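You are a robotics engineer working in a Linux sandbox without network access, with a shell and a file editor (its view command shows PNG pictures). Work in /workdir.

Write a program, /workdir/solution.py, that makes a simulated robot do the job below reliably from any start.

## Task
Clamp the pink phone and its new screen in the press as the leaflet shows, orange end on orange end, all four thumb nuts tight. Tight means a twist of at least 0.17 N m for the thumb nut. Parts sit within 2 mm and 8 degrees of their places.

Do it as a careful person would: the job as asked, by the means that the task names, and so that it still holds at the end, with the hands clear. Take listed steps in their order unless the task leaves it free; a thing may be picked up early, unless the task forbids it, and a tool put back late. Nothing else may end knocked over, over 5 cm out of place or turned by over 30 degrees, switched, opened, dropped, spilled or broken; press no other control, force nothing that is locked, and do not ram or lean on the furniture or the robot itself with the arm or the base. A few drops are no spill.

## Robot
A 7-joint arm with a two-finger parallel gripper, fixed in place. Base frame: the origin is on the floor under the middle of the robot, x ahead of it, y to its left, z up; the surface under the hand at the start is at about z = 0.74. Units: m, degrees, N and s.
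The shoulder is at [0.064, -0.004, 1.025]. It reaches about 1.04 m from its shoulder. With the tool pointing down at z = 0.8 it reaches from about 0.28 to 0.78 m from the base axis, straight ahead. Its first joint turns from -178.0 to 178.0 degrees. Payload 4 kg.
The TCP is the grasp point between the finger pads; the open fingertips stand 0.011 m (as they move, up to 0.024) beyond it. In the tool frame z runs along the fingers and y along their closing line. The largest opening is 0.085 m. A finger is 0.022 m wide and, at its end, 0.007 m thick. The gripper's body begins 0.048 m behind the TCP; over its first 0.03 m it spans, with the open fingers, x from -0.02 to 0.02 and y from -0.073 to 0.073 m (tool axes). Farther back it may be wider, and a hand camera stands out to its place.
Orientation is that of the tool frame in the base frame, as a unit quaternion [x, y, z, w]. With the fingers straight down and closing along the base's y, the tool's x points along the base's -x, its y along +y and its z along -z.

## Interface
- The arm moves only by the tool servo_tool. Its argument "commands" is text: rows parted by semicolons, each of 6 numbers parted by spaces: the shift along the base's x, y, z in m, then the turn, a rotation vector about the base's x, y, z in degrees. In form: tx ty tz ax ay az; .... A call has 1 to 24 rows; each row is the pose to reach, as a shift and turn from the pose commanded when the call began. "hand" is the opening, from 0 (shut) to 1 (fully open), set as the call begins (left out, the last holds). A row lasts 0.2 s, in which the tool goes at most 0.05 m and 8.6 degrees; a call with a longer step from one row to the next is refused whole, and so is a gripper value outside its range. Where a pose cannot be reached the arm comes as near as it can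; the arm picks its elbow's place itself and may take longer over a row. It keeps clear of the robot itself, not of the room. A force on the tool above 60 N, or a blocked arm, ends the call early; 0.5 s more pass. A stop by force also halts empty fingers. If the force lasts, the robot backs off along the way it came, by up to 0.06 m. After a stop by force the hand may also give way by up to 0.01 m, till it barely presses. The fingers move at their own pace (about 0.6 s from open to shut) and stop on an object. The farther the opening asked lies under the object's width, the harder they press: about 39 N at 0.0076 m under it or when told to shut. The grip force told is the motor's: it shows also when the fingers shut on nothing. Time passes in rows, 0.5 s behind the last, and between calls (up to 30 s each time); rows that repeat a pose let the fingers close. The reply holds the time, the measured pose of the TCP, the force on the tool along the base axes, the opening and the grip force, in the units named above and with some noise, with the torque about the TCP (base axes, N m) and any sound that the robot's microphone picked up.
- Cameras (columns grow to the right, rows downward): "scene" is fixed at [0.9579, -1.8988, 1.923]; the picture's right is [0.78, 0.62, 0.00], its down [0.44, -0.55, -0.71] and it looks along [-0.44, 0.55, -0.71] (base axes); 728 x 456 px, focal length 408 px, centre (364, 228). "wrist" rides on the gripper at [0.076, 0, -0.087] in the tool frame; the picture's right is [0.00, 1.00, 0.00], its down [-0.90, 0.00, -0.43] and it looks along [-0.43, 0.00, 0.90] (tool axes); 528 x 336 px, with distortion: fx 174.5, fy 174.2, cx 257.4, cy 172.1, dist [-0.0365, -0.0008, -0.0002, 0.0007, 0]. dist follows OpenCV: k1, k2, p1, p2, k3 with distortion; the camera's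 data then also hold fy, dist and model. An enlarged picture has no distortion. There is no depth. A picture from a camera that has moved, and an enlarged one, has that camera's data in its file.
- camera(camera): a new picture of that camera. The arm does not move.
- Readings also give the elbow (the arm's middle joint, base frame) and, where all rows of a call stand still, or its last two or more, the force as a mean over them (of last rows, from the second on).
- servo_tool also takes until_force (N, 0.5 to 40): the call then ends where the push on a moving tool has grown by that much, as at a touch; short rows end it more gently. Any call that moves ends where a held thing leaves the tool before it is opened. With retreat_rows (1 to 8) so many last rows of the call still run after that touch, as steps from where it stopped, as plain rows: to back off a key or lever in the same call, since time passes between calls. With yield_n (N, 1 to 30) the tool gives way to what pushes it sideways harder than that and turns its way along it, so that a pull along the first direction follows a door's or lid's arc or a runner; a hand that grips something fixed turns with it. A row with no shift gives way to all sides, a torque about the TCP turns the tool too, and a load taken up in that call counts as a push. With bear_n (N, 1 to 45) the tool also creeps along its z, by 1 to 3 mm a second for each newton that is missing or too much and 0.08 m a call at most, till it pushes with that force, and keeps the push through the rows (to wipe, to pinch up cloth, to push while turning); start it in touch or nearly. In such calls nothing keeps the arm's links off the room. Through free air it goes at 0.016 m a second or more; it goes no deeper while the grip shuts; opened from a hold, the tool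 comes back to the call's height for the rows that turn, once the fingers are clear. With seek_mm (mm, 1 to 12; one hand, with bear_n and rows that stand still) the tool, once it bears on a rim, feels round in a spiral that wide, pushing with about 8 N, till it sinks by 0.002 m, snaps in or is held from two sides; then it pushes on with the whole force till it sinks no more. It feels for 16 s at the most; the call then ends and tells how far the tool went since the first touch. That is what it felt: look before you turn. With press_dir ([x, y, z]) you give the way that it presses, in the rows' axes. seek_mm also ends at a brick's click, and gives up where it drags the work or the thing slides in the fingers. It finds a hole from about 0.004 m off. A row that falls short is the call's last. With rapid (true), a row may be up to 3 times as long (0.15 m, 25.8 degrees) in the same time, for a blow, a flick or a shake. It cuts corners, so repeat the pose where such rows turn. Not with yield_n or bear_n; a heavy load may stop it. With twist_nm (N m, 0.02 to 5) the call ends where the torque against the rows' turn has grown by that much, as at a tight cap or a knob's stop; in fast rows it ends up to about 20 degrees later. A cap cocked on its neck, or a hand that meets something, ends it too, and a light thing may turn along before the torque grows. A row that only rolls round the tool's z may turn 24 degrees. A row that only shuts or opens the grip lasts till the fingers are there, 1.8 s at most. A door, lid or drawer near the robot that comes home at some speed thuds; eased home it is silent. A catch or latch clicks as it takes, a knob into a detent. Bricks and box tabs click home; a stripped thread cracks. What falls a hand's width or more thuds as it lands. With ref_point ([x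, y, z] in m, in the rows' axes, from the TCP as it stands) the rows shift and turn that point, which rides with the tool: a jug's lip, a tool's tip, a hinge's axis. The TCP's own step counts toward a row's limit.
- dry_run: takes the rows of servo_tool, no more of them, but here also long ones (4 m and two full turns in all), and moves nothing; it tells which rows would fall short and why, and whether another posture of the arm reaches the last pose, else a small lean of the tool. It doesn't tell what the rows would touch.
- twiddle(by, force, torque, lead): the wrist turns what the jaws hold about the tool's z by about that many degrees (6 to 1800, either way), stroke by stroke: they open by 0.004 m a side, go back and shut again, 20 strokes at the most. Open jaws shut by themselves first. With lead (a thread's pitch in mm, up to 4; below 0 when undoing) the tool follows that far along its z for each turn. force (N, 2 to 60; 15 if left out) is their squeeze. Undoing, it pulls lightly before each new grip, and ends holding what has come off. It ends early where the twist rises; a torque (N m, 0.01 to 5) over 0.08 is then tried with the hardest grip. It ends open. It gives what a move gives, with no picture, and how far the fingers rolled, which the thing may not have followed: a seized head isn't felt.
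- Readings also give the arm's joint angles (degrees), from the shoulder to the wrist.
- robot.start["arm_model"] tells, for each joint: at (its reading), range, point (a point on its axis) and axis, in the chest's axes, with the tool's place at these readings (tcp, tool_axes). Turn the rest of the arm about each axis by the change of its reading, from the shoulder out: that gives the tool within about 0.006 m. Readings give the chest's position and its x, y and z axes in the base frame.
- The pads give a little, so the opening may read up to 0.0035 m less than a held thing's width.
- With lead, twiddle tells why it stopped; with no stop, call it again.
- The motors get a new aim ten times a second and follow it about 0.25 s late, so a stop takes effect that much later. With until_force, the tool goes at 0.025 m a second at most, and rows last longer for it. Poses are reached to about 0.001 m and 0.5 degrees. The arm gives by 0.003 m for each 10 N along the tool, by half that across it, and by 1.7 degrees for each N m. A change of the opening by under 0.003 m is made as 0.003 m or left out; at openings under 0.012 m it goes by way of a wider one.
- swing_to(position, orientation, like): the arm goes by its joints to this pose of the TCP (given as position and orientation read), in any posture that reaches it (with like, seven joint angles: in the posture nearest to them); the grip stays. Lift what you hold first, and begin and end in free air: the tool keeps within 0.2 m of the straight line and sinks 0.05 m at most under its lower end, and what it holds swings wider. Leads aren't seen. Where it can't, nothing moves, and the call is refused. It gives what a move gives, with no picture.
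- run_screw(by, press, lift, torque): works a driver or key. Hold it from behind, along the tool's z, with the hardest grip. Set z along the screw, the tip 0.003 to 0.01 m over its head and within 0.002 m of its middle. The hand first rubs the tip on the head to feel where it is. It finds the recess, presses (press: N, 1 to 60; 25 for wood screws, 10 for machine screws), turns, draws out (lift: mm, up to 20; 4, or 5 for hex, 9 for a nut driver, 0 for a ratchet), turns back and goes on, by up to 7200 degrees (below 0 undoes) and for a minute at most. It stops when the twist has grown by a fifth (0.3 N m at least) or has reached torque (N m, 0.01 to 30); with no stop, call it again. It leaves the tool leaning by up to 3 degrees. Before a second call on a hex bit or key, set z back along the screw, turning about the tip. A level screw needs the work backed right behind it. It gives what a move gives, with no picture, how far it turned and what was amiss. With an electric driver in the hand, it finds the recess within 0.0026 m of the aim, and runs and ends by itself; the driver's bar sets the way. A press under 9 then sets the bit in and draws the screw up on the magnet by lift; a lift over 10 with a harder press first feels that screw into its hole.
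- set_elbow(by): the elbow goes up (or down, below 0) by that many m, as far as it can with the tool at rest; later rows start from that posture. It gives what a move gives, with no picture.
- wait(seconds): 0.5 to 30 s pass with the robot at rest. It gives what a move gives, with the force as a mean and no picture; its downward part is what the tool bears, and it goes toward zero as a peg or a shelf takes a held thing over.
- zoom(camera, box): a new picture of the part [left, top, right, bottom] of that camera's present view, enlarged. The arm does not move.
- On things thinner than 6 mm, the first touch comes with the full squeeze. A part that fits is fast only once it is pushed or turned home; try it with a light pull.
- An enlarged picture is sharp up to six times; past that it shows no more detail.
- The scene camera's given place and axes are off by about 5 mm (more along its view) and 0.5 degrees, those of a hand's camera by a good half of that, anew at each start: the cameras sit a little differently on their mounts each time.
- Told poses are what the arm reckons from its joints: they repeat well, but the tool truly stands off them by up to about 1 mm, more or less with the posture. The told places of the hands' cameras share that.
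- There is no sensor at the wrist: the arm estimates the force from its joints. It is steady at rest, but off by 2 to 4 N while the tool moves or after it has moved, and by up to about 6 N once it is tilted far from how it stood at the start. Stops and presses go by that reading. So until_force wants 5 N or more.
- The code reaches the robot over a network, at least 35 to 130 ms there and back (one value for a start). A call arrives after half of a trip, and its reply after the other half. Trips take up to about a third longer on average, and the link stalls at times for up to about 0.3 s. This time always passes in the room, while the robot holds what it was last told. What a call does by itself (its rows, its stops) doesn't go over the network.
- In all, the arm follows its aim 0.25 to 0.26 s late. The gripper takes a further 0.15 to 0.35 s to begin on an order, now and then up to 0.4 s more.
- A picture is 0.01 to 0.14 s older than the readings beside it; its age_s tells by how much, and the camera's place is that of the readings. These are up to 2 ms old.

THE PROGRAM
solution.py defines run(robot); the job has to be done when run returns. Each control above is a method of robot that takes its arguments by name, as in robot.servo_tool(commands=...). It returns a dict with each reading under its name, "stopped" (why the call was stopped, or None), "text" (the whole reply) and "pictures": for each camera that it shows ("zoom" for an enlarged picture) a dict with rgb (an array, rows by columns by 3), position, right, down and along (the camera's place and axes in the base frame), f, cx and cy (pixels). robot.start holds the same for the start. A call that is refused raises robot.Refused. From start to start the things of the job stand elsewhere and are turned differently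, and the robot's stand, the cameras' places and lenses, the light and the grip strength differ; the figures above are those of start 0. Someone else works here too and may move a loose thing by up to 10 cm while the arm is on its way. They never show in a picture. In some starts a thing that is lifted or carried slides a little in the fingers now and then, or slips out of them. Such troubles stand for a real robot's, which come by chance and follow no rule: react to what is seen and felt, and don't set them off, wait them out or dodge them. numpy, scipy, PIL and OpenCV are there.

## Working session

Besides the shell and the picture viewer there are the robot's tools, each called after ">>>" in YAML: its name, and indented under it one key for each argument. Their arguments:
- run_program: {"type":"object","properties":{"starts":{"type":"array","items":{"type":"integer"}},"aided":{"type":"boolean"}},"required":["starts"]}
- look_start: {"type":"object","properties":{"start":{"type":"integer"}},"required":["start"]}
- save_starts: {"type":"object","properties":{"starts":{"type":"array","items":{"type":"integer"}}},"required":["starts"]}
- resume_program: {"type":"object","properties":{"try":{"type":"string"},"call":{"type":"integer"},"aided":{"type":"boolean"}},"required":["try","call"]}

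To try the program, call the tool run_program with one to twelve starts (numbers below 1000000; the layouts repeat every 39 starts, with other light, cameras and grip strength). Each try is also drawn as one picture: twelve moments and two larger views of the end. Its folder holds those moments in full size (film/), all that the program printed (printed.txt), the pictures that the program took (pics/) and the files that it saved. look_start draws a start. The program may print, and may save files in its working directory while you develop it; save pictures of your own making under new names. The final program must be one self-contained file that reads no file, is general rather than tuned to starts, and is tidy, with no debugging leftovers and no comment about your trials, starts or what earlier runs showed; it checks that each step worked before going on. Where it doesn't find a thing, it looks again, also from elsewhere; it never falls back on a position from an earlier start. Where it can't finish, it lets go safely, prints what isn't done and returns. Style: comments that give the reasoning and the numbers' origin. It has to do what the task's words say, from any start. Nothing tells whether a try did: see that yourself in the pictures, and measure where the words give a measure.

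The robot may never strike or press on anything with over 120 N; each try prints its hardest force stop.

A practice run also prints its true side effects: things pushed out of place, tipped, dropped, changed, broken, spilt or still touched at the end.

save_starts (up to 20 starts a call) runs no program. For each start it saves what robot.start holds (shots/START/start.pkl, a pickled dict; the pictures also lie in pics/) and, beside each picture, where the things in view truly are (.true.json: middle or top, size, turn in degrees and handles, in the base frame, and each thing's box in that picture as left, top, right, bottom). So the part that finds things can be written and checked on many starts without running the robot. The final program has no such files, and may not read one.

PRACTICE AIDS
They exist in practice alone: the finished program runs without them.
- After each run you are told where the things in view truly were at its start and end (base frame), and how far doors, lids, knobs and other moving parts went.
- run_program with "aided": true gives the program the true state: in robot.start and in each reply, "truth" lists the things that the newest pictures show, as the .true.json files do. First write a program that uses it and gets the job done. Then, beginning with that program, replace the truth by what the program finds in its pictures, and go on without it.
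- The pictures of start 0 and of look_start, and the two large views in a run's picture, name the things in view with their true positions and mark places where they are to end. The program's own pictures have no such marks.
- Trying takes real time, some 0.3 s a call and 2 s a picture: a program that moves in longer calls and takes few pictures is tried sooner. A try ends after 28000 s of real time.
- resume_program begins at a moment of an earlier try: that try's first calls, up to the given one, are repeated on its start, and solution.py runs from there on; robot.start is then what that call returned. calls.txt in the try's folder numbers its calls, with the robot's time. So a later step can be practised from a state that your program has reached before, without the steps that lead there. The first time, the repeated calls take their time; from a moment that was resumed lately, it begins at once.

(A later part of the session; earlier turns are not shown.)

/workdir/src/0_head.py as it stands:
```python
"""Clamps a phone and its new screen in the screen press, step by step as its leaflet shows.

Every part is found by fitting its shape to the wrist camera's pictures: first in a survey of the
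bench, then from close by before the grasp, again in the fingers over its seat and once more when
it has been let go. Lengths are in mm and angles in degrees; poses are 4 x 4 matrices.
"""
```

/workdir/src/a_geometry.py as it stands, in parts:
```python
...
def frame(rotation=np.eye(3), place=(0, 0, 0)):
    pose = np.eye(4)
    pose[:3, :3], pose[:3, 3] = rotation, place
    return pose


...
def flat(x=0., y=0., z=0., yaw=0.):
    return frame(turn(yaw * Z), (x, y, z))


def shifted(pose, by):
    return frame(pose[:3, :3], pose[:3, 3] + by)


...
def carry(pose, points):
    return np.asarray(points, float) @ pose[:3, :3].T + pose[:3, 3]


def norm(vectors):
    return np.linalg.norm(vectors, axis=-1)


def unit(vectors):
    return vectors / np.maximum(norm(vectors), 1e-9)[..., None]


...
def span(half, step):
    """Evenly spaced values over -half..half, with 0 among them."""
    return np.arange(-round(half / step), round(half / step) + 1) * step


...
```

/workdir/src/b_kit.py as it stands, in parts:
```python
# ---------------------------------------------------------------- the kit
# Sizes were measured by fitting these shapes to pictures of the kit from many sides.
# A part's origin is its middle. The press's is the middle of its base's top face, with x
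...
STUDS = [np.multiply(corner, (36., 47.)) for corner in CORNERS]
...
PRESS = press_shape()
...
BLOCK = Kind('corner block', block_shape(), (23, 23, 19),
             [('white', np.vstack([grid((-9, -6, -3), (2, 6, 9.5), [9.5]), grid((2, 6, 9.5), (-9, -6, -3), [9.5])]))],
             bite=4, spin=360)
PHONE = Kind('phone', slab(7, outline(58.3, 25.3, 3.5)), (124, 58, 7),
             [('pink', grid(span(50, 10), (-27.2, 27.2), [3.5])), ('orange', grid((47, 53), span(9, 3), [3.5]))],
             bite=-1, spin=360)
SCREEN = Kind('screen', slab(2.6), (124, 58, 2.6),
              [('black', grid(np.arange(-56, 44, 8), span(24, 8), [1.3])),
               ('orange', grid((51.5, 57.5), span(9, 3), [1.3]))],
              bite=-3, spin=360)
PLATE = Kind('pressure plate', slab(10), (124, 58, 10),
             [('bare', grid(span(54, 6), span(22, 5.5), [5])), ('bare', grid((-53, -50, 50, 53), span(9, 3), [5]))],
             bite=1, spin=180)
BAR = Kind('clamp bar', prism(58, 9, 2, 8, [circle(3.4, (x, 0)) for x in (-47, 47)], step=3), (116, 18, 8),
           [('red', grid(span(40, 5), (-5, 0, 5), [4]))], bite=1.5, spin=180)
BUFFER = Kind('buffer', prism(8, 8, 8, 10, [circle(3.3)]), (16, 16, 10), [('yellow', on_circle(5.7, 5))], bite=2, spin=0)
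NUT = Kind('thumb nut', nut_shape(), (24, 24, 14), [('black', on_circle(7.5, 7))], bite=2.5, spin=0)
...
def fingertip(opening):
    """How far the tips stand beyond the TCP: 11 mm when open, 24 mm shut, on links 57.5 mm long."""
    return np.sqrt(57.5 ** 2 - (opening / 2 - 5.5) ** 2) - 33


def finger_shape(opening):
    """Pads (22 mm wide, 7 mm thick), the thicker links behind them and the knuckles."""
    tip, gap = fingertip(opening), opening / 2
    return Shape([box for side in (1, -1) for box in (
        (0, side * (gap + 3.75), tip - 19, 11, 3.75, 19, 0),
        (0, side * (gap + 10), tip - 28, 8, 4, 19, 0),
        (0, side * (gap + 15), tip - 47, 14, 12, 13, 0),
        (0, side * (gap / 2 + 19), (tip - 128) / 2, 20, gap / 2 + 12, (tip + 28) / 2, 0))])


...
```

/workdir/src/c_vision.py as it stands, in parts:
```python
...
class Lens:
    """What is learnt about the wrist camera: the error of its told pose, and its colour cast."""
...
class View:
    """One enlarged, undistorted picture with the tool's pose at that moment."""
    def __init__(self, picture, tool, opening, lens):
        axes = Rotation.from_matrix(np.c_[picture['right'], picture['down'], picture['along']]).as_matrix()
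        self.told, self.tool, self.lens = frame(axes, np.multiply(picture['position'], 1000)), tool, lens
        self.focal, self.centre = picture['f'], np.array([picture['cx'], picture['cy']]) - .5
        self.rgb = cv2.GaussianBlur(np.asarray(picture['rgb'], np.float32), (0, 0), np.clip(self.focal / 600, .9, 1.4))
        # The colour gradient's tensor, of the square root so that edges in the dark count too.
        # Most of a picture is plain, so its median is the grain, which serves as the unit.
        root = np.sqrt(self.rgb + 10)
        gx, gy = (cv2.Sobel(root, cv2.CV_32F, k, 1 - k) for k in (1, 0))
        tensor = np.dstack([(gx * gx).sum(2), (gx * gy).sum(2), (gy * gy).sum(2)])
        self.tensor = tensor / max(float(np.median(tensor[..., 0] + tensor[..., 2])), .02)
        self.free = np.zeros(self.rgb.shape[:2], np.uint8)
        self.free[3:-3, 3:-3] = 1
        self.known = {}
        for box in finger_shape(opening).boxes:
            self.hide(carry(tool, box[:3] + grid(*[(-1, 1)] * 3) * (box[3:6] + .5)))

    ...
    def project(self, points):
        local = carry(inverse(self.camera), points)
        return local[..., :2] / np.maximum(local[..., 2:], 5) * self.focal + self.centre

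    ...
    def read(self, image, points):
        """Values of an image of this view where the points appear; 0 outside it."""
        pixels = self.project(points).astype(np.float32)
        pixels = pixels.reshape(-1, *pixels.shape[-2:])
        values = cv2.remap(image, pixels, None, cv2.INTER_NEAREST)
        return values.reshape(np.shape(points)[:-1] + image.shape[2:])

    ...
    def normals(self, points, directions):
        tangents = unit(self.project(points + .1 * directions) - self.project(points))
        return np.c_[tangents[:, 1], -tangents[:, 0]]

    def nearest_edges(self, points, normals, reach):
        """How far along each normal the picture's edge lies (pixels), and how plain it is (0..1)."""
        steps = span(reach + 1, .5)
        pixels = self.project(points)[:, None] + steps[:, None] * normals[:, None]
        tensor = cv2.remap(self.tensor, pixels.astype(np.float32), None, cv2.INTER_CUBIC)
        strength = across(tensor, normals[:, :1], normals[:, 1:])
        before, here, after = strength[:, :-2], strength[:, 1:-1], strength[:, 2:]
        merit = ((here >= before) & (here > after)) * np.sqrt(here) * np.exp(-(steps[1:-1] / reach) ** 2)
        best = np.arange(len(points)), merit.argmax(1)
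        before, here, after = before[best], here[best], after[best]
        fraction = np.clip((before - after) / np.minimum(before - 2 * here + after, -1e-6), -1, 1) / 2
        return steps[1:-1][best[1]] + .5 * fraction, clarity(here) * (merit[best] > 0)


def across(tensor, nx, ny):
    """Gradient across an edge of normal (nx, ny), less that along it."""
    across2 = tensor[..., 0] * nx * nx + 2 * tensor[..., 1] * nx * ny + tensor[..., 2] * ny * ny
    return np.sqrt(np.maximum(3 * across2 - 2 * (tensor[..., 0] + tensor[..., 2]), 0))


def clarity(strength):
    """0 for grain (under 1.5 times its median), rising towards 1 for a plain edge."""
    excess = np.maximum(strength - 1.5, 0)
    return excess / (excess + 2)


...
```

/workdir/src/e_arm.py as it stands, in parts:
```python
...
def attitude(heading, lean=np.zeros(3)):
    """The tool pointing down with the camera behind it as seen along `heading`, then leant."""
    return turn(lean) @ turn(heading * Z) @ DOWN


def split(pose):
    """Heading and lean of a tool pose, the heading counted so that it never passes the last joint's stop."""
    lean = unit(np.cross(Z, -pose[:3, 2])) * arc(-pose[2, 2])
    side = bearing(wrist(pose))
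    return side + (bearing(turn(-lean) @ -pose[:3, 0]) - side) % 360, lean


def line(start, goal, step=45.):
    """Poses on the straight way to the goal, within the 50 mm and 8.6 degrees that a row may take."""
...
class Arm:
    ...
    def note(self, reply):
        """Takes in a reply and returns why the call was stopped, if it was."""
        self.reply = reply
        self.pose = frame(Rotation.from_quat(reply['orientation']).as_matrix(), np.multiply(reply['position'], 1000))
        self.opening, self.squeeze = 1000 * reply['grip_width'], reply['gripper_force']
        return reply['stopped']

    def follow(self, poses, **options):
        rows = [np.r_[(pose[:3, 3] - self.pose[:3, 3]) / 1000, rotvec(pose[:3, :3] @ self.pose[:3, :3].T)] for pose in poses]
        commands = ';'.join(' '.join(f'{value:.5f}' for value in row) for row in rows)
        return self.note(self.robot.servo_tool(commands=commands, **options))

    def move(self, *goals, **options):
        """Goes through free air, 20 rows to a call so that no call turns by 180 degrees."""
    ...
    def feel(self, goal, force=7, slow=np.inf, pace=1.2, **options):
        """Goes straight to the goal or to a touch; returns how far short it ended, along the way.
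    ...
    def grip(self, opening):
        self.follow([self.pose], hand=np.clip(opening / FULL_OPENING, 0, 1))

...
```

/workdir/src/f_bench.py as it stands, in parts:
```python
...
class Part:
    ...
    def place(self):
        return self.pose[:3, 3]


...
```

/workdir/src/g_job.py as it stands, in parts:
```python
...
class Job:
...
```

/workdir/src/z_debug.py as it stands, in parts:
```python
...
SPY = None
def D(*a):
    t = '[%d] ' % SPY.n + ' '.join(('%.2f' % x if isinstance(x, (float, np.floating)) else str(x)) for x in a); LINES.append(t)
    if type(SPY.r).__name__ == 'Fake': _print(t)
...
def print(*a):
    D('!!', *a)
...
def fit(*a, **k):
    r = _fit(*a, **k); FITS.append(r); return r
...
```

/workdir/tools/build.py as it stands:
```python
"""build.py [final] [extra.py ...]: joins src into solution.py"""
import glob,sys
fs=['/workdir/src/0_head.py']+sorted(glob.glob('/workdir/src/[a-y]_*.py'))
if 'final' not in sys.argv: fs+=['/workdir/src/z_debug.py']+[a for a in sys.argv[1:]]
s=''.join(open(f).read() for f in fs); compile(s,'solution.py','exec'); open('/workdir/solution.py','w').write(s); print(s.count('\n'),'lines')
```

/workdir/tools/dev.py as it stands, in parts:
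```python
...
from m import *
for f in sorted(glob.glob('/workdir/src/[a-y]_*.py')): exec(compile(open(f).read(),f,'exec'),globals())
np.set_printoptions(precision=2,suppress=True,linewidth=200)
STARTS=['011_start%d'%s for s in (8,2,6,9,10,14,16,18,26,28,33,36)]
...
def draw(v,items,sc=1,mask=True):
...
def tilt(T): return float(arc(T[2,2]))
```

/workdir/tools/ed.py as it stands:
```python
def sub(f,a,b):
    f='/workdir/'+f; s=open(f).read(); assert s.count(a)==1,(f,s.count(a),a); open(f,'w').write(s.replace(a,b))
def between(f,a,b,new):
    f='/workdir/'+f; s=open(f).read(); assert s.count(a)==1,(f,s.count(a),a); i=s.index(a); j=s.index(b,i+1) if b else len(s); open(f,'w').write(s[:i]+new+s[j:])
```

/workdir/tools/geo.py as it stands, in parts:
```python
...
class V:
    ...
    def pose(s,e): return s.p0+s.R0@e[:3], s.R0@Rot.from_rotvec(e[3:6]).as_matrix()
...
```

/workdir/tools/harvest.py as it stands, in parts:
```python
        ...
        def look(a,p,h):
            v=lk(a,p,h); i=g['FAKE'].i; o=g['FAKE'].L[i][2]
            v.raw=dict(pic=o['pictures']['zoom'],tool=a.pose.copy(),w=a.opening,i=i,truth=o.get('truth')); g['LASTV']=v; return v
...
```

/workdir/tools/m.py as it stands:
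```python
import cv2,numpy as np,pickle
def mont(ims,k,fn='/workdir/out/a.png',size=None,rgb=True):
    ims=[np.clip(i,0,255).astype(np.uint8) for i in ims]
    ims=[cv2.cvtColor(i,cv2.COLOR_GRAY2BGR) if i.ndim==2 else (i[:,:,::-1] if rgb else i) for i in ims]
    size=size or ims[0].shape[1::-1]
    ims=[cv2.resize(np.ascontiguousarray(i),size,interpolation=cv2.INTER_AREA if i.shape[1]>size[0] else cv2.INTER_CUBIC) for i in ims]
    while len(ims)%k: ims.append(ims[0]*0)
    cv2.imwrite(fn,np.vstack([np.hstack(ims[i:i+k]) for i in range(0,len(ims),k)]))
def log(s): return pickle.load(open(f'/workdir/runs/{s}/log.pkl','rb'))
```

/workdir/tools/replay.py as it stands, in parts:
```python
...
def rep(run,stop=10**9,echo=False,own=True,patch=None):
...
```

```bash
cd /workdir/tools && python3 - <<'E'
from ed import *
sub('tools/dev.py',"for f in sorted(glob.glob('/workdir/src/[a-y]_*.py')): exec(compile(open(f).read(),f,'exec'),globals())","for f in sorted(glob.glob('/workdir/src/[a-y]_*.py')): exec(compile(open(f).read(),f,'exec'),globals())\nBYNAME={k.name:k for k in (BLOCK,PHONE,SCREEN,PLATE,BAR,BUFFER,NUT)}")
open('dev.py','a').write('''
def H(pat='*'): return [r for f in sorted(glob.glob(f'/workdir/out/h_{pat}.pkl')) for r in pickle.load(open(f,'rb'))]
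def HV(r):
    lens=Lens(); lens.error,lens.white=r['lens']; out=[]
    for w in r['views']:
        v=View(w['pic'],w['tool'],w['w'],lens); v.raw=w['pic']['rgb']; out.append(v)
    return out
def built(r): return [(PRESS,r['press'])]+[(BYNAME[n].shape,r['press']@p) for n,p in r['seated']]
''')
E
cat > t_bias.py <<'E'
from dev import *
import collections
R=H(); init=View.__init__
for mode in sys.argv[1:]:
    def i2(s,*a):
        init(s,*a)
        if mode=='sqrt': return
        p=float(mode); img=(s.rgb+10)**p
        gx,gy=(cv2.Sobel(img,cv2.CV_32F,k,1-k) for k in (1,0))
        t=np.dstack([(gx*gx).sum(2),(gx*gy).sum(2),(gy*gy).sum(2)])/(cv2.GaussianBlur(s.rgb.mean(2)+10,(0,0),8)**(2*p-1))[...,None]
        s.tensor=t/float(np.median(t[...,0]+t[...,2]))
    View.__init__=i2; T=collections.defaultdict(list)
    for r in R:
        k=BYNAME[r['kind']]
        if r.get('tumbled') or (r['what']=='two' and tilt(r['pose'])>.5): continue
        vs=HV(r); v=vs[-1]; A=v.tool[:3,:3]
        f=fit([v],k.shape,r['pose'],(3,3,3,.3,.3,1),(2,1.5,1,.7,.5),built(r) if r['what']=='sits' else (),axes=A)
        T[k.name,r['what']].append(np.r_[(f.pose[:3,3]-r['pose'][:3,3])@A,f.support])
    print('mode',mode)
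    for k in BYNAME: print('%-15s'%k,' | '.join('%s z %+.1f sd %.1f s %.2f'%(w,np.median(np.array(T[k,w])[:,2]),np.std(np.array(T[k,w])[:,2]),np.median(np.array(T[k,w])[:,3])) for w in ('two','hand','sits')))
E
export OMP_NUM_THREADS=1 OPENBLAS_NUM_THREADS=1; python3 t_bias.py sqrt 2 > /tmp/o1 & python3 t_bias.py 1 > /tmp/o2; wait; cat /tmp/o1 /tmp/o2
```

```text
mode sqrt
corner block    two z -1.1 sd 0.3 s 0.90 | hand z -0.6 sd 0.4 s 0.85 | sits z -1.0 sd 0.3 s 0.88
phone           two z -0.5 sd 0.1 s 0.92 | hand z -0.1 sd 0.4 s 0.89 | sits z -0.3 sd 0.3 s 0.87
screen          two z +1.0 sd 0.4 s 0.98 | hand z +0.6 sd 0.3 s 0.84 | sits z +1.1 sd 0.3 s 0.88
pressure plate  two z +0.0 sd 0.3 s 0.92 | hand z +0.1 sd 0.5 s 0.84 | sits z -0.2 sd 0.2 s 0.94
clamp bar       two z +0.4 sd 0.8 s 0.88 | hand z +0.2 sd 1.0 s 0.80 | sits z +1.7 sd 1.1 s 0.93
buffer          two z -0.3 sd 0.3 s 0.96 | hand z -0.2 sd 0.7 s 0.93 | sits z -2.2 sd 0.7 s 0.96
thumb nut       two z -0.6 sd 0.2 s 0.91 | hand z +0.3 sd 0.4 s 0.92 | sits z -0.2 sd 0.5 s 0.86
mode 2
corner block    two z -0.4 sd 0.2 s 0.92 | hand z -0.5 sd 0.3 s 0.85 | sits z -0.5 sd 0.2 s 0.90
phone           two z -0.3 sd 0.1 s 0.90 | hand z -0.3 sd 0.4 s 0.86 | sits z -0.5 sd 0.2 s 0.85
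screen          two z +0.2 sd 0.3 s 0.98 | hand z -0.2 sd 0.4 s 0.85 | sits z +0.5 sd 0.2 s 0.87
pressure plate  two z +0.7 sd 0.3 s 0.93 | hand z +0.5 sd 0.5 s 0.87 | sits z +0.4 sd 0.3 s 0.95
clamp bar       two z -0.1 sd 0.4 s 0.91 | hand z -0.4 sd 0.8 s 0.86 | sits z -0.3 sd 0.4 s 0.94
buffer          two z -1.4 sd 0.2 s 0.89 | hand z -0.8 sd 0.7 s 0.89 | sits z -1.1 sd 0.4 s 0.94
thumb nut       two z -1.4 sd 0.2 s 0.85 | hand z -0.4 sd 0.4 s 0.87 | sits z -0.9 sd 0.3 s 0.84
mode 1
corner block    two z -0.9 sd 0.2 s 0.91 | hand z -0.5 sd 0.3 s 0.85 | sits z -0.9 sd 0.3 s 0.89
phone           two z -0.4 sd 0.1 s 0.93 | hand z -0.2 sd 0.4 s 0.90 | sits z -0.4 sd 0.2 s 0.88
screen          two z +0.7 sd 0.3 s 0.98 | hand z +0.3 sd 0.3 s 0.86 | sits z +0.9 sd 0.3 s 0.88
pressure plate  two z +0.2 sd 0.3 s 0.92 | hand z +0.3 sd 0.5 s 0.86 | sits z -0.0 sd 0.2 s 0.95
clamp bar       two z -0.0 sd 0.6 s 0.89 | hand z -0.1 sd 1.0 s 0.84 | sits z +1.0 sd 0.7 s 0.94
buffer          two z -1.0 sd 0.2 s 0.96 | hand z -0.5 sd 0.7 s 0.92 | sits z -1.7 sd 0.5 s 0.96
thumb nut       two z -0.9 sd 0.2 s 0.90 | hand z +0.0 sd 0.4 s 0.91 | sits z -0.4 sd 0.4 s 0.86
```

```bash
cd /workdir && for s in 0 1 2 3 9; do grep -B2 -A1 'it sank' runs/013_start$s/dev.txt | grep -E 'hand|set_in' | cut -c1-175 | head -6; done; grep -h 'press \[' runs/013_start*/dev.txt | grep lens | cut -c1-110; cd tools; python3 - <<'E'
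from dev import *
R=[r for r in H() if r['what']=='hand']
ims=[]
for run,k,n in (('013_start2','corner block',0),('013_start2','corner block',2),('013_start2','clamp bar',0),('013_start22','clamp bar',0),('013_start0','screen',0),('013_start22','screen',0)):
    r=[r for r in R if r['run']==run and r['kind']==k][n]; v=HV(r)[0]; ims.append(draw(v,[(BYNAME[k].shape,r['pose'])],1.2))
mont(ims,3)
E
```

```text
[52]  hand kept [-1.44  0.47 -0.11] [ 0.  -0.6 -0. ] 0.86 53 | slid [-1.39  0.46 -0.18] [ 0.1 -0.6  0. ] 0.86 56 err [-0.5  0.9 -0.5] tilt 1/0
[56]  set_in True [ 0.05 -0.07  0.31] [-0.19 -0.37 -0.36] F [0.5, 0.2, 1.3]
[88]  hand kept [-0.19 -0.93 -0.13] [ 0.3 -0.  -0.4] 0.61 16 | slid [-0.14 -0.93 -0.19] [ 0.3 -0.1 -0.4] 0.61 12 err [ 1.  -0.6 -0.4] tilt 0/1
[92]  set_in True [ 0.3  -1.24  0.71] [1.18 0.03 0.82] F [2.0, 0.5, 1.1]
[176]  hand kept [-0.41  0.55  0.16] [ 0.1  0.5 -0.1] 0.81 107 | slid [-0.54  0.54  0.77] [ 0.   0.  -0.2] 0.81 109 err [-0.5  0.7  1.2] tilt 1/0
[180]  set_in True [-1.93 -1.3  -1.06] [ 0.06 -0.35  0.44] F [0.8, -0.4, 1.8]
[21] press [434.81 463.39 754.05] -44.93 support 0.74 lens [0.46 1.03 1.02] [0.99 1.   1.02]
[21] press [469.55 427.52 754.38] -45.05 support 0.75 lens [ 2.08  0.73 -2.88] [0.98 1.02 1.  ]
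[20] press [435.61 392.97 754.16] -45.02 support 0.72 lens [-0.24  0.59  1.48] [1.02 1.01 0.97]
[21] press [471.6  356.7  754.34] -44.98 support 0.70 lens [-1.82  0.72 -6.55] [0.86 1.02 1.12]
[20] press [436.4  463.23 754.49] -45.00 support 0.77 lens [-1.53 -0.06 -3.31] [0.99 1.01 1.  ]
[22] press [506.52 392.56 754.46] -44.95 support 0.72 lens [-1.81  2.87  2.54] [1.01 1.02 0.97]
[20] press [433.95 463.11 754.03] -45.12 support 0.77 lens [-2.21  1.46 -1.64] [0.98 1.01 1.01]
```

View /workdir/out/a.png

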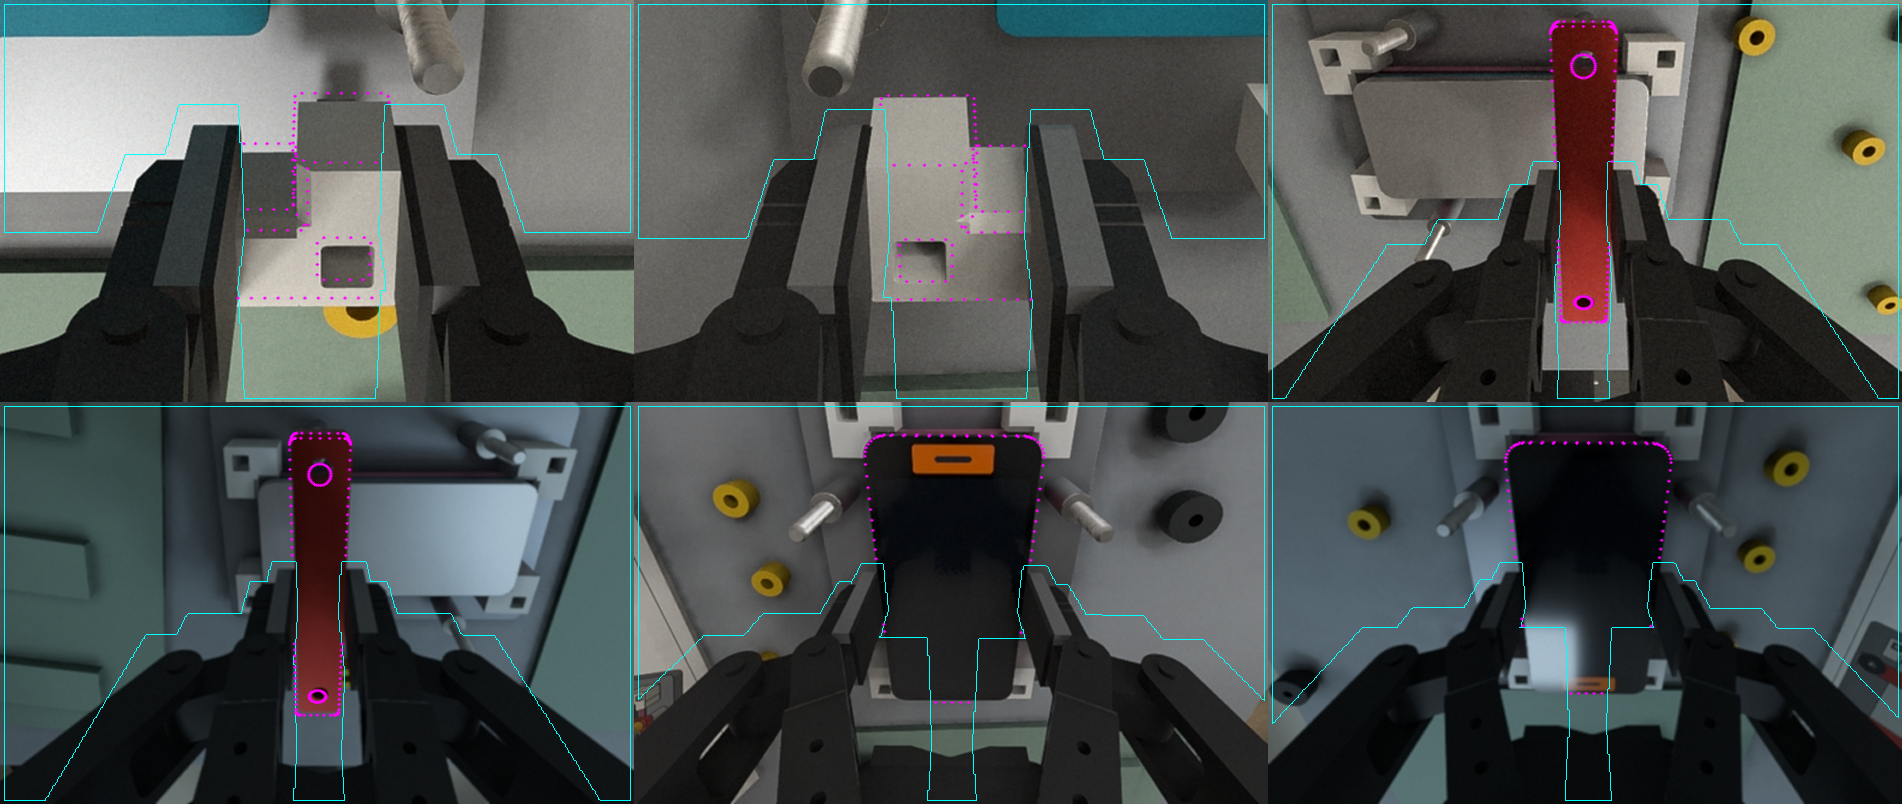

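```bash
cd /workdir/tools && python3 - <<'E'
from ed import *
sub('src/b_kit.py',"(0, side * (gap / 2 + 19), (tip - 128) / 2, 20, gap / 2 + 12, (tip + 28) / 2, 0))])","(0, side * (gap + 16), (tip - 128) / 2, 20, 15, (tip + 28) / 2, 0))])")
between('src/c_vision.py',"        self.rgb = cv2.GaussianBlur(","        self.free = np.zeros(","""        raw = np.asarray(picture['rgb'], np.float32)
        self.rgb, light = (cv2.GaussianBlur(image, (0, 0), np.clip(self.focal / 600, .9, 1.4)) for image in (raw, raw ** 2))
        # Edges are found in the picture's square root, so that those in the dark count too; most of
        # it is plain, so the median is the grain, which serves as the unit. They are placed in its
        # square, which goes with the light that the lens blurs: elsewhere bright things look swollen.
        tensor = gradients(np.sqrt(self.rgb + 10))
        self.tensor = tensor / max(float(np.median(tensor[..., 0] + tensor[..., 2])), .02)
        self.light = gradients(light)
""")
between('src/c_vision.py',"        steps = span(reach + 1, .5)","def across(",'''        steps = span(reach + 2, .5)
        pixels = (self.project(points)[:, None] + steps[:, None] * normals[:, None]).astype(np.float32)
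        strength, light = (across(cv2.remap(tensor, pixels, None, cv2.INTER_CUBIC), normals[:, :1], normals[:, 1:])
                           for tensor in (self.tensor, self.light))
        rows, inner = np.arange(len(points)), steps[1:-1]
        merit = peaks(strength) * np.sqrt(strength[:, 1:-1]) * np.exp(-(inner / reach) ** 2) * (abs(inner) <= reach + .5)
        found = merit.argmax(1)
        apart = np.where(peaks(light), abs(inner - inner[found, None]), np.inf)
        placed = np.where(apart.min(1) <= 1.5, apart.argmin(1), found)
        before, here, after = (light[rows, placed + k] for k in range(3))
        fraction = np.clip((before - after) / np.minimum(before - 2 * here + after, -1e-6), -1, 1) / 2
        return inner[placed] + .5 * fraction, clarity(strength[rows, found + 1]) * (merit[rows, found] > 0)


def gradients(image):
    """The tensor (xx, xy, yy) of a colour picture's gradient."""
    gx, gy = (cv2.Sobel(image, cv2.CV_32F, k, 1 - k) for k in (1, 0))
    return np.dstack([(gx * gx).sum(2), (gx * gy).sum(2), (gy * gy).sum(2)])


def peaks(rows):
    return (rows[:, 1:-1] >= rows[:, :-2]) & (rows[:, 1:-1] > rows[:, 2:])


''')
E
export OMP_NUM_THREADS=1 OPENBLAS_NUM_THREADS=1; python3 t_bias.py sqrt & python3 - <<'E'
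from replay import *
import numpy as np
def patch(g):
    B=g['Bench']; f=B.grasping
    def gr(b,p,s,v,n):
        g['ARGS']=(b,p,s,v,n); return f(b,p,s,v,n)
    B.grasping=gr
for run,stop in (('013_start1',297),('013_start8',63)):
    g=rep(run,stop,patch=patch); b,p,s,v,n=g['ARGS']
    pickle.dump(dict(press=b.press,leaf=b.leaflets,loose=[(q.kind.name,q.pose) for q in b.loose if q is not p],part=(p.kind.name,p.pose),seated=[(q.kind.name,q.pose) for q in b.seated],now=n,pic=g['FAKE'].L[[i for i in range(stop) if g['FAKE'].L[i][0]=='zoom'][-2 if '1' in run[-1] else -1]][2]['pictures']['zoom'],tool=v.tool,lens=(v.lens.error,v.lens.white)),open(f'../out/plan_{run}.pkl','wb'))
    I=g['inverse'](b.press); print(run,(I@p.pose)[:3,3],g['bearing']((I@p.pose)[:3,0]),[g['carry'](I@f,[[-h,0,0],[h,0,0]])[:,:2].round().ravel().tolist() for h,f in b.leaflets],np.linalg.norm(p.place[:2]-[60,0]))
E
wait
```

```text
mode sqrt
corner block    two z -0.6 sd 0.2 s 0.92 | hand z -0.5 sd 0.3 s 0.84 | sits z -0.7 sd 0.2 s 0.90
phone           two z -0.5 sd 0.1 s 0.91 | hand z -0.3 sd 0.3 s 0.89 | sits z -0.5 sd 0.2 s 0.86
screen          two z +0.3 sd 0.2 s 0.98 | hand z -0.0 sd 0.5 s 0.81 | sits z +0.4 sd 0.1 s 0.89
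pressure plate  two z +0.4 sd 0.4 s 0.93 | hand z +0.5 sd 0.5 s 0.85 | sits z +0.2 sd 0.3 s 0.95
clamp bar       two z -0.2 sd 0.3 s 0.90 | hand z -0.4 sd 0.9 s 0.87 | sits z -0.1 sd 0.2 s 0.94
buffer          two z -1.4 sd 0.2 s 0.92 | hand z -0.7 sd 0.7 s 0.90 | sits z -1.4 sd 0.3 s 0.95
thumb nut       two z -1.2 sd 0.1 s 0.89 | hand z -0.2 sd 0.4 s 0.89 | sits z -0.6 sd 0.3 s 0.85
013_start1 [201.23 189.33  -7.  ] 42.38228834928402 [[-266.0, 167.0, 154.0, 159.0], [474.0, 158.0, 616.0, 161.0]] 803.5250976878021
013_start8 [131.58 262.96  -4.5 ] -24.968618273806666 [[-327.0, 152.0, 101.0, 152.0], [476.0, 158.0, 620.0, 161.0]] 873.0152015233646
```

```bash
cd /workdir && grep -n -E 'took screen|SITS phone' runs/013_start0/dev.txt | cut -c1-60; tail -2 runs/013_start2/dev.txt | cut -c1-100; tail -2 runs/013_start2/calls.txt; cat > /tmp/x1.py <<'E'
def _run(robot):
    j=Job(robot); a=j.arm
    if a.squeeze>5:   # screen in hand, start 0
        g=a.pose.copy(); a.move(shifted(a.pose,60*Z))
        T=frame(attitude(225),(330,400,740)); 
        a.move(shifted(T,90*Z)); T=frame(attitude(225),(470,215,745)); a.move(shifted(T,90*Z))
        T=frame(attitude(135),(520,255,745)); T=frame(attitude(225),(275,375,740)); a.move(shifted(T,90*Z))
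        a.move(shifted(T,30*Z)); a.feel(shifted(T,10*Z),force=6,pace=.8); D('touch with 58',a.pose[2,3]-740.0,a.opening,fingertip(a.opening),a.reply['contact_force'])
        a.grip(67); a.move(shifted(T,70*Z)); a.look(T[:3,3],80); D([ (t['centre'],t['tilt']) for t in SPY.truth if 'screen'==t['name'][-6:]])
        for mode in ('plain','press2','bear'):
            a.grip(62); a.move(shifted(T,27*Z)); a.feel(shifted(T,10*Z),force=5,pace=.5); D('touch',a.opening,a.pose[2,3]-740.,fingertip(a.opening),a.reply['contact_force'])
            if mode=='plain': a.follow([shifted(a.pose,.8*Z)])
            if mode=='bear': a.follow([a.pose]*8,hand=54/85,bear_n=6)
            else: a.grip(54)
            D(mode,a.opening,a.squeeze,a.pose[2,3]-740,a.reply['contact_force'])
            a.follow(line(a.pose,shifted(a.pose,20*Z),10)); a.look(T[:3,3],80); D('lifted',a.opening,a.squeeze,a.pose[2,3],[ (t['centre'],t['tilt']) for t in SPY.truth if 'screen'==t['name'][-6:]])
            a.feel(shifted(T,10*Z),force=5); a.grip(67); a.move(shifted(T,50*Z))
        T=frame(attitude(225),(560,280,745)); T=frame(attitude(225),(440,235,740)); a.move(shifted(a.pose,40*Z),shifted(T,90*Z))
    else:
        press=flat(435.61,392.97,754.16,-45.02)
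        T=frame(attitude(225),carry(press,(*STUDS[0],43+2.5+fingertip(24))))
        a.move(shifted(T,60*Z),hand=34/85); a.feel(T,8)
        for tq in (.24,.3,.4,.5,.7,1.0):
            a.note(robot.twiddle(by=200,lead=1,torque=tq)); D(tq,a.reply['stopped'],[l for l in a.reply['text'].split('\n') if l.split(':')[0] not in a.reply][1:])
E
python3 tools/build.py /tmp/x1.py
```

```text
37:[124]  SITS phone True 0.84 [-0.06 -0.09  0.34] err [-0.2
40:[132]  took screen lean 0 pitch 0 [ 0.16  0.   15.06] 58.
[334]   twiddle 296.00 4 [427.8 333.8 824.7] [-1.7, -2.4, 0.4]
[336]  SITS thumb nut True 0.90 [ 0.48 -0.07  0.72] err [0.8 0.3 0.2] tilt 0/0
336 1197.8 s zoom
337 1199.0 s servo_tool
1569 lines
```

```bash
cd /workdir && ls && wc -l src/* && cat /tmp/x1.py && ls runs | tail -20
```

```text
collect.py
lib0.py
lib1.py
out
pics
runs
shots
solution.py
src
start0
tools
    6 src/0_head.py
  169 src/a_geometry.py
  109 src/b_kit.py
  259 src/c_vision.py
  207 src/d_finding.py
  142 src/e_arm.py
  225 src/f_bench.py
  347 src/g_job.py
   81 src/z_debug.py
 1545 total
def _run(robot):
    j=Job(robot); a=j.arm
    if a.squeeze>5:   # screen in hand, start 0
        g=a.pose.copy(); a.move(shifted(a.pose,60*Z))
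        T=frame(attitude(225),(330,400,740)); 
        a.move(shifted(T,90*Z)); T=frame(attitude(225),(470,215,745)); a.move(shifted(T,90*Z))
        T=frame(attitude(135),(520,255,745)); T=frame(attitude(225),(275,375,740)); a.move(shifted(T,90*Z))
        a.move(shifted(T,30*Z)); a.feel(shifted(T,10*Z),force=6,pace=.8); D('touch with 58',a.pose[2,3]-740.0,a.opening,fingertip(a.opening),a.reply['contact_force'])
        a.grip(67); a.move(shifted(T,70*Z)); a.look(T[:3,3],80); D([ (t['centre'],t['tilt']) for t in SPY.truth if 'screen'==t['name'][-6:]])
        for mode in ('plain','press2','bear'):
            a.grip(62); a.move(shifted(T,27*Z)); a.feel(shifted(T,10*Z),force=5,pace=.5); D('touch',a.opening,a.pose[2,3]-740.,fingertip(a.opening),a.reply['contact_force'])
            if mode=='plain': a.follow([shifted(a.pose,.8*Z)])
            if mode=='bear': a.follow([a.pose]*8,hand=54/85,bear_n=6)
            else: a.grip(54)
            D(mode,a.opening,a.squeeze,a.pose[2,3]-740,a.reply['contact_force'])
            a.follow(line(a.pose,shifted(a.pose,20*Z),10)); a.look(T[:3,3],80); D('lifted',a.opening,a.squeeze,a.pose[2,3],[ (t['centre'],t['tilt']) for t in SPY.truth if 'screen'==t['name'][-6:]])
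            a.feel(shifted(T,10*Z),force=5); a.grip(67); a.move(shifted(T,50*Z))
        T=frame(attitude(225),(560,280,745)); T=frame(attitude(225),(440,235,740)); a.move(shifted(a.pose,40*Z),shifted(T,90*Z))
    else:
        press=flat(435.61,392.97,754.16,-45.02)
        T=frame(attitude(225),carry(press,(*STUDS[0],43+2.5+fingertip(24))))
        a.move(shifted(T,60*Z),hand=34/85); a.feel(T,8)
        for tq in (.24,.3,.4,.5,.7,1.0):
            a.note(robot.twiddle(by=200,lead=1,torque=tq)); D(tq,a.reply['stopped'],[l for l in a.reply['text'].split('\n') if l.split(':')[0] not in a.reply][1:])
011_start16
011_start18
011_start2
011_start26
011_start28
011_start33
011_start36
011_start6
011_start8
011_start9
012_start0
012_start1
013_start0
013_start1
013_start2
013_start22
013_start3
013_start33
013_start8
013_start9
```

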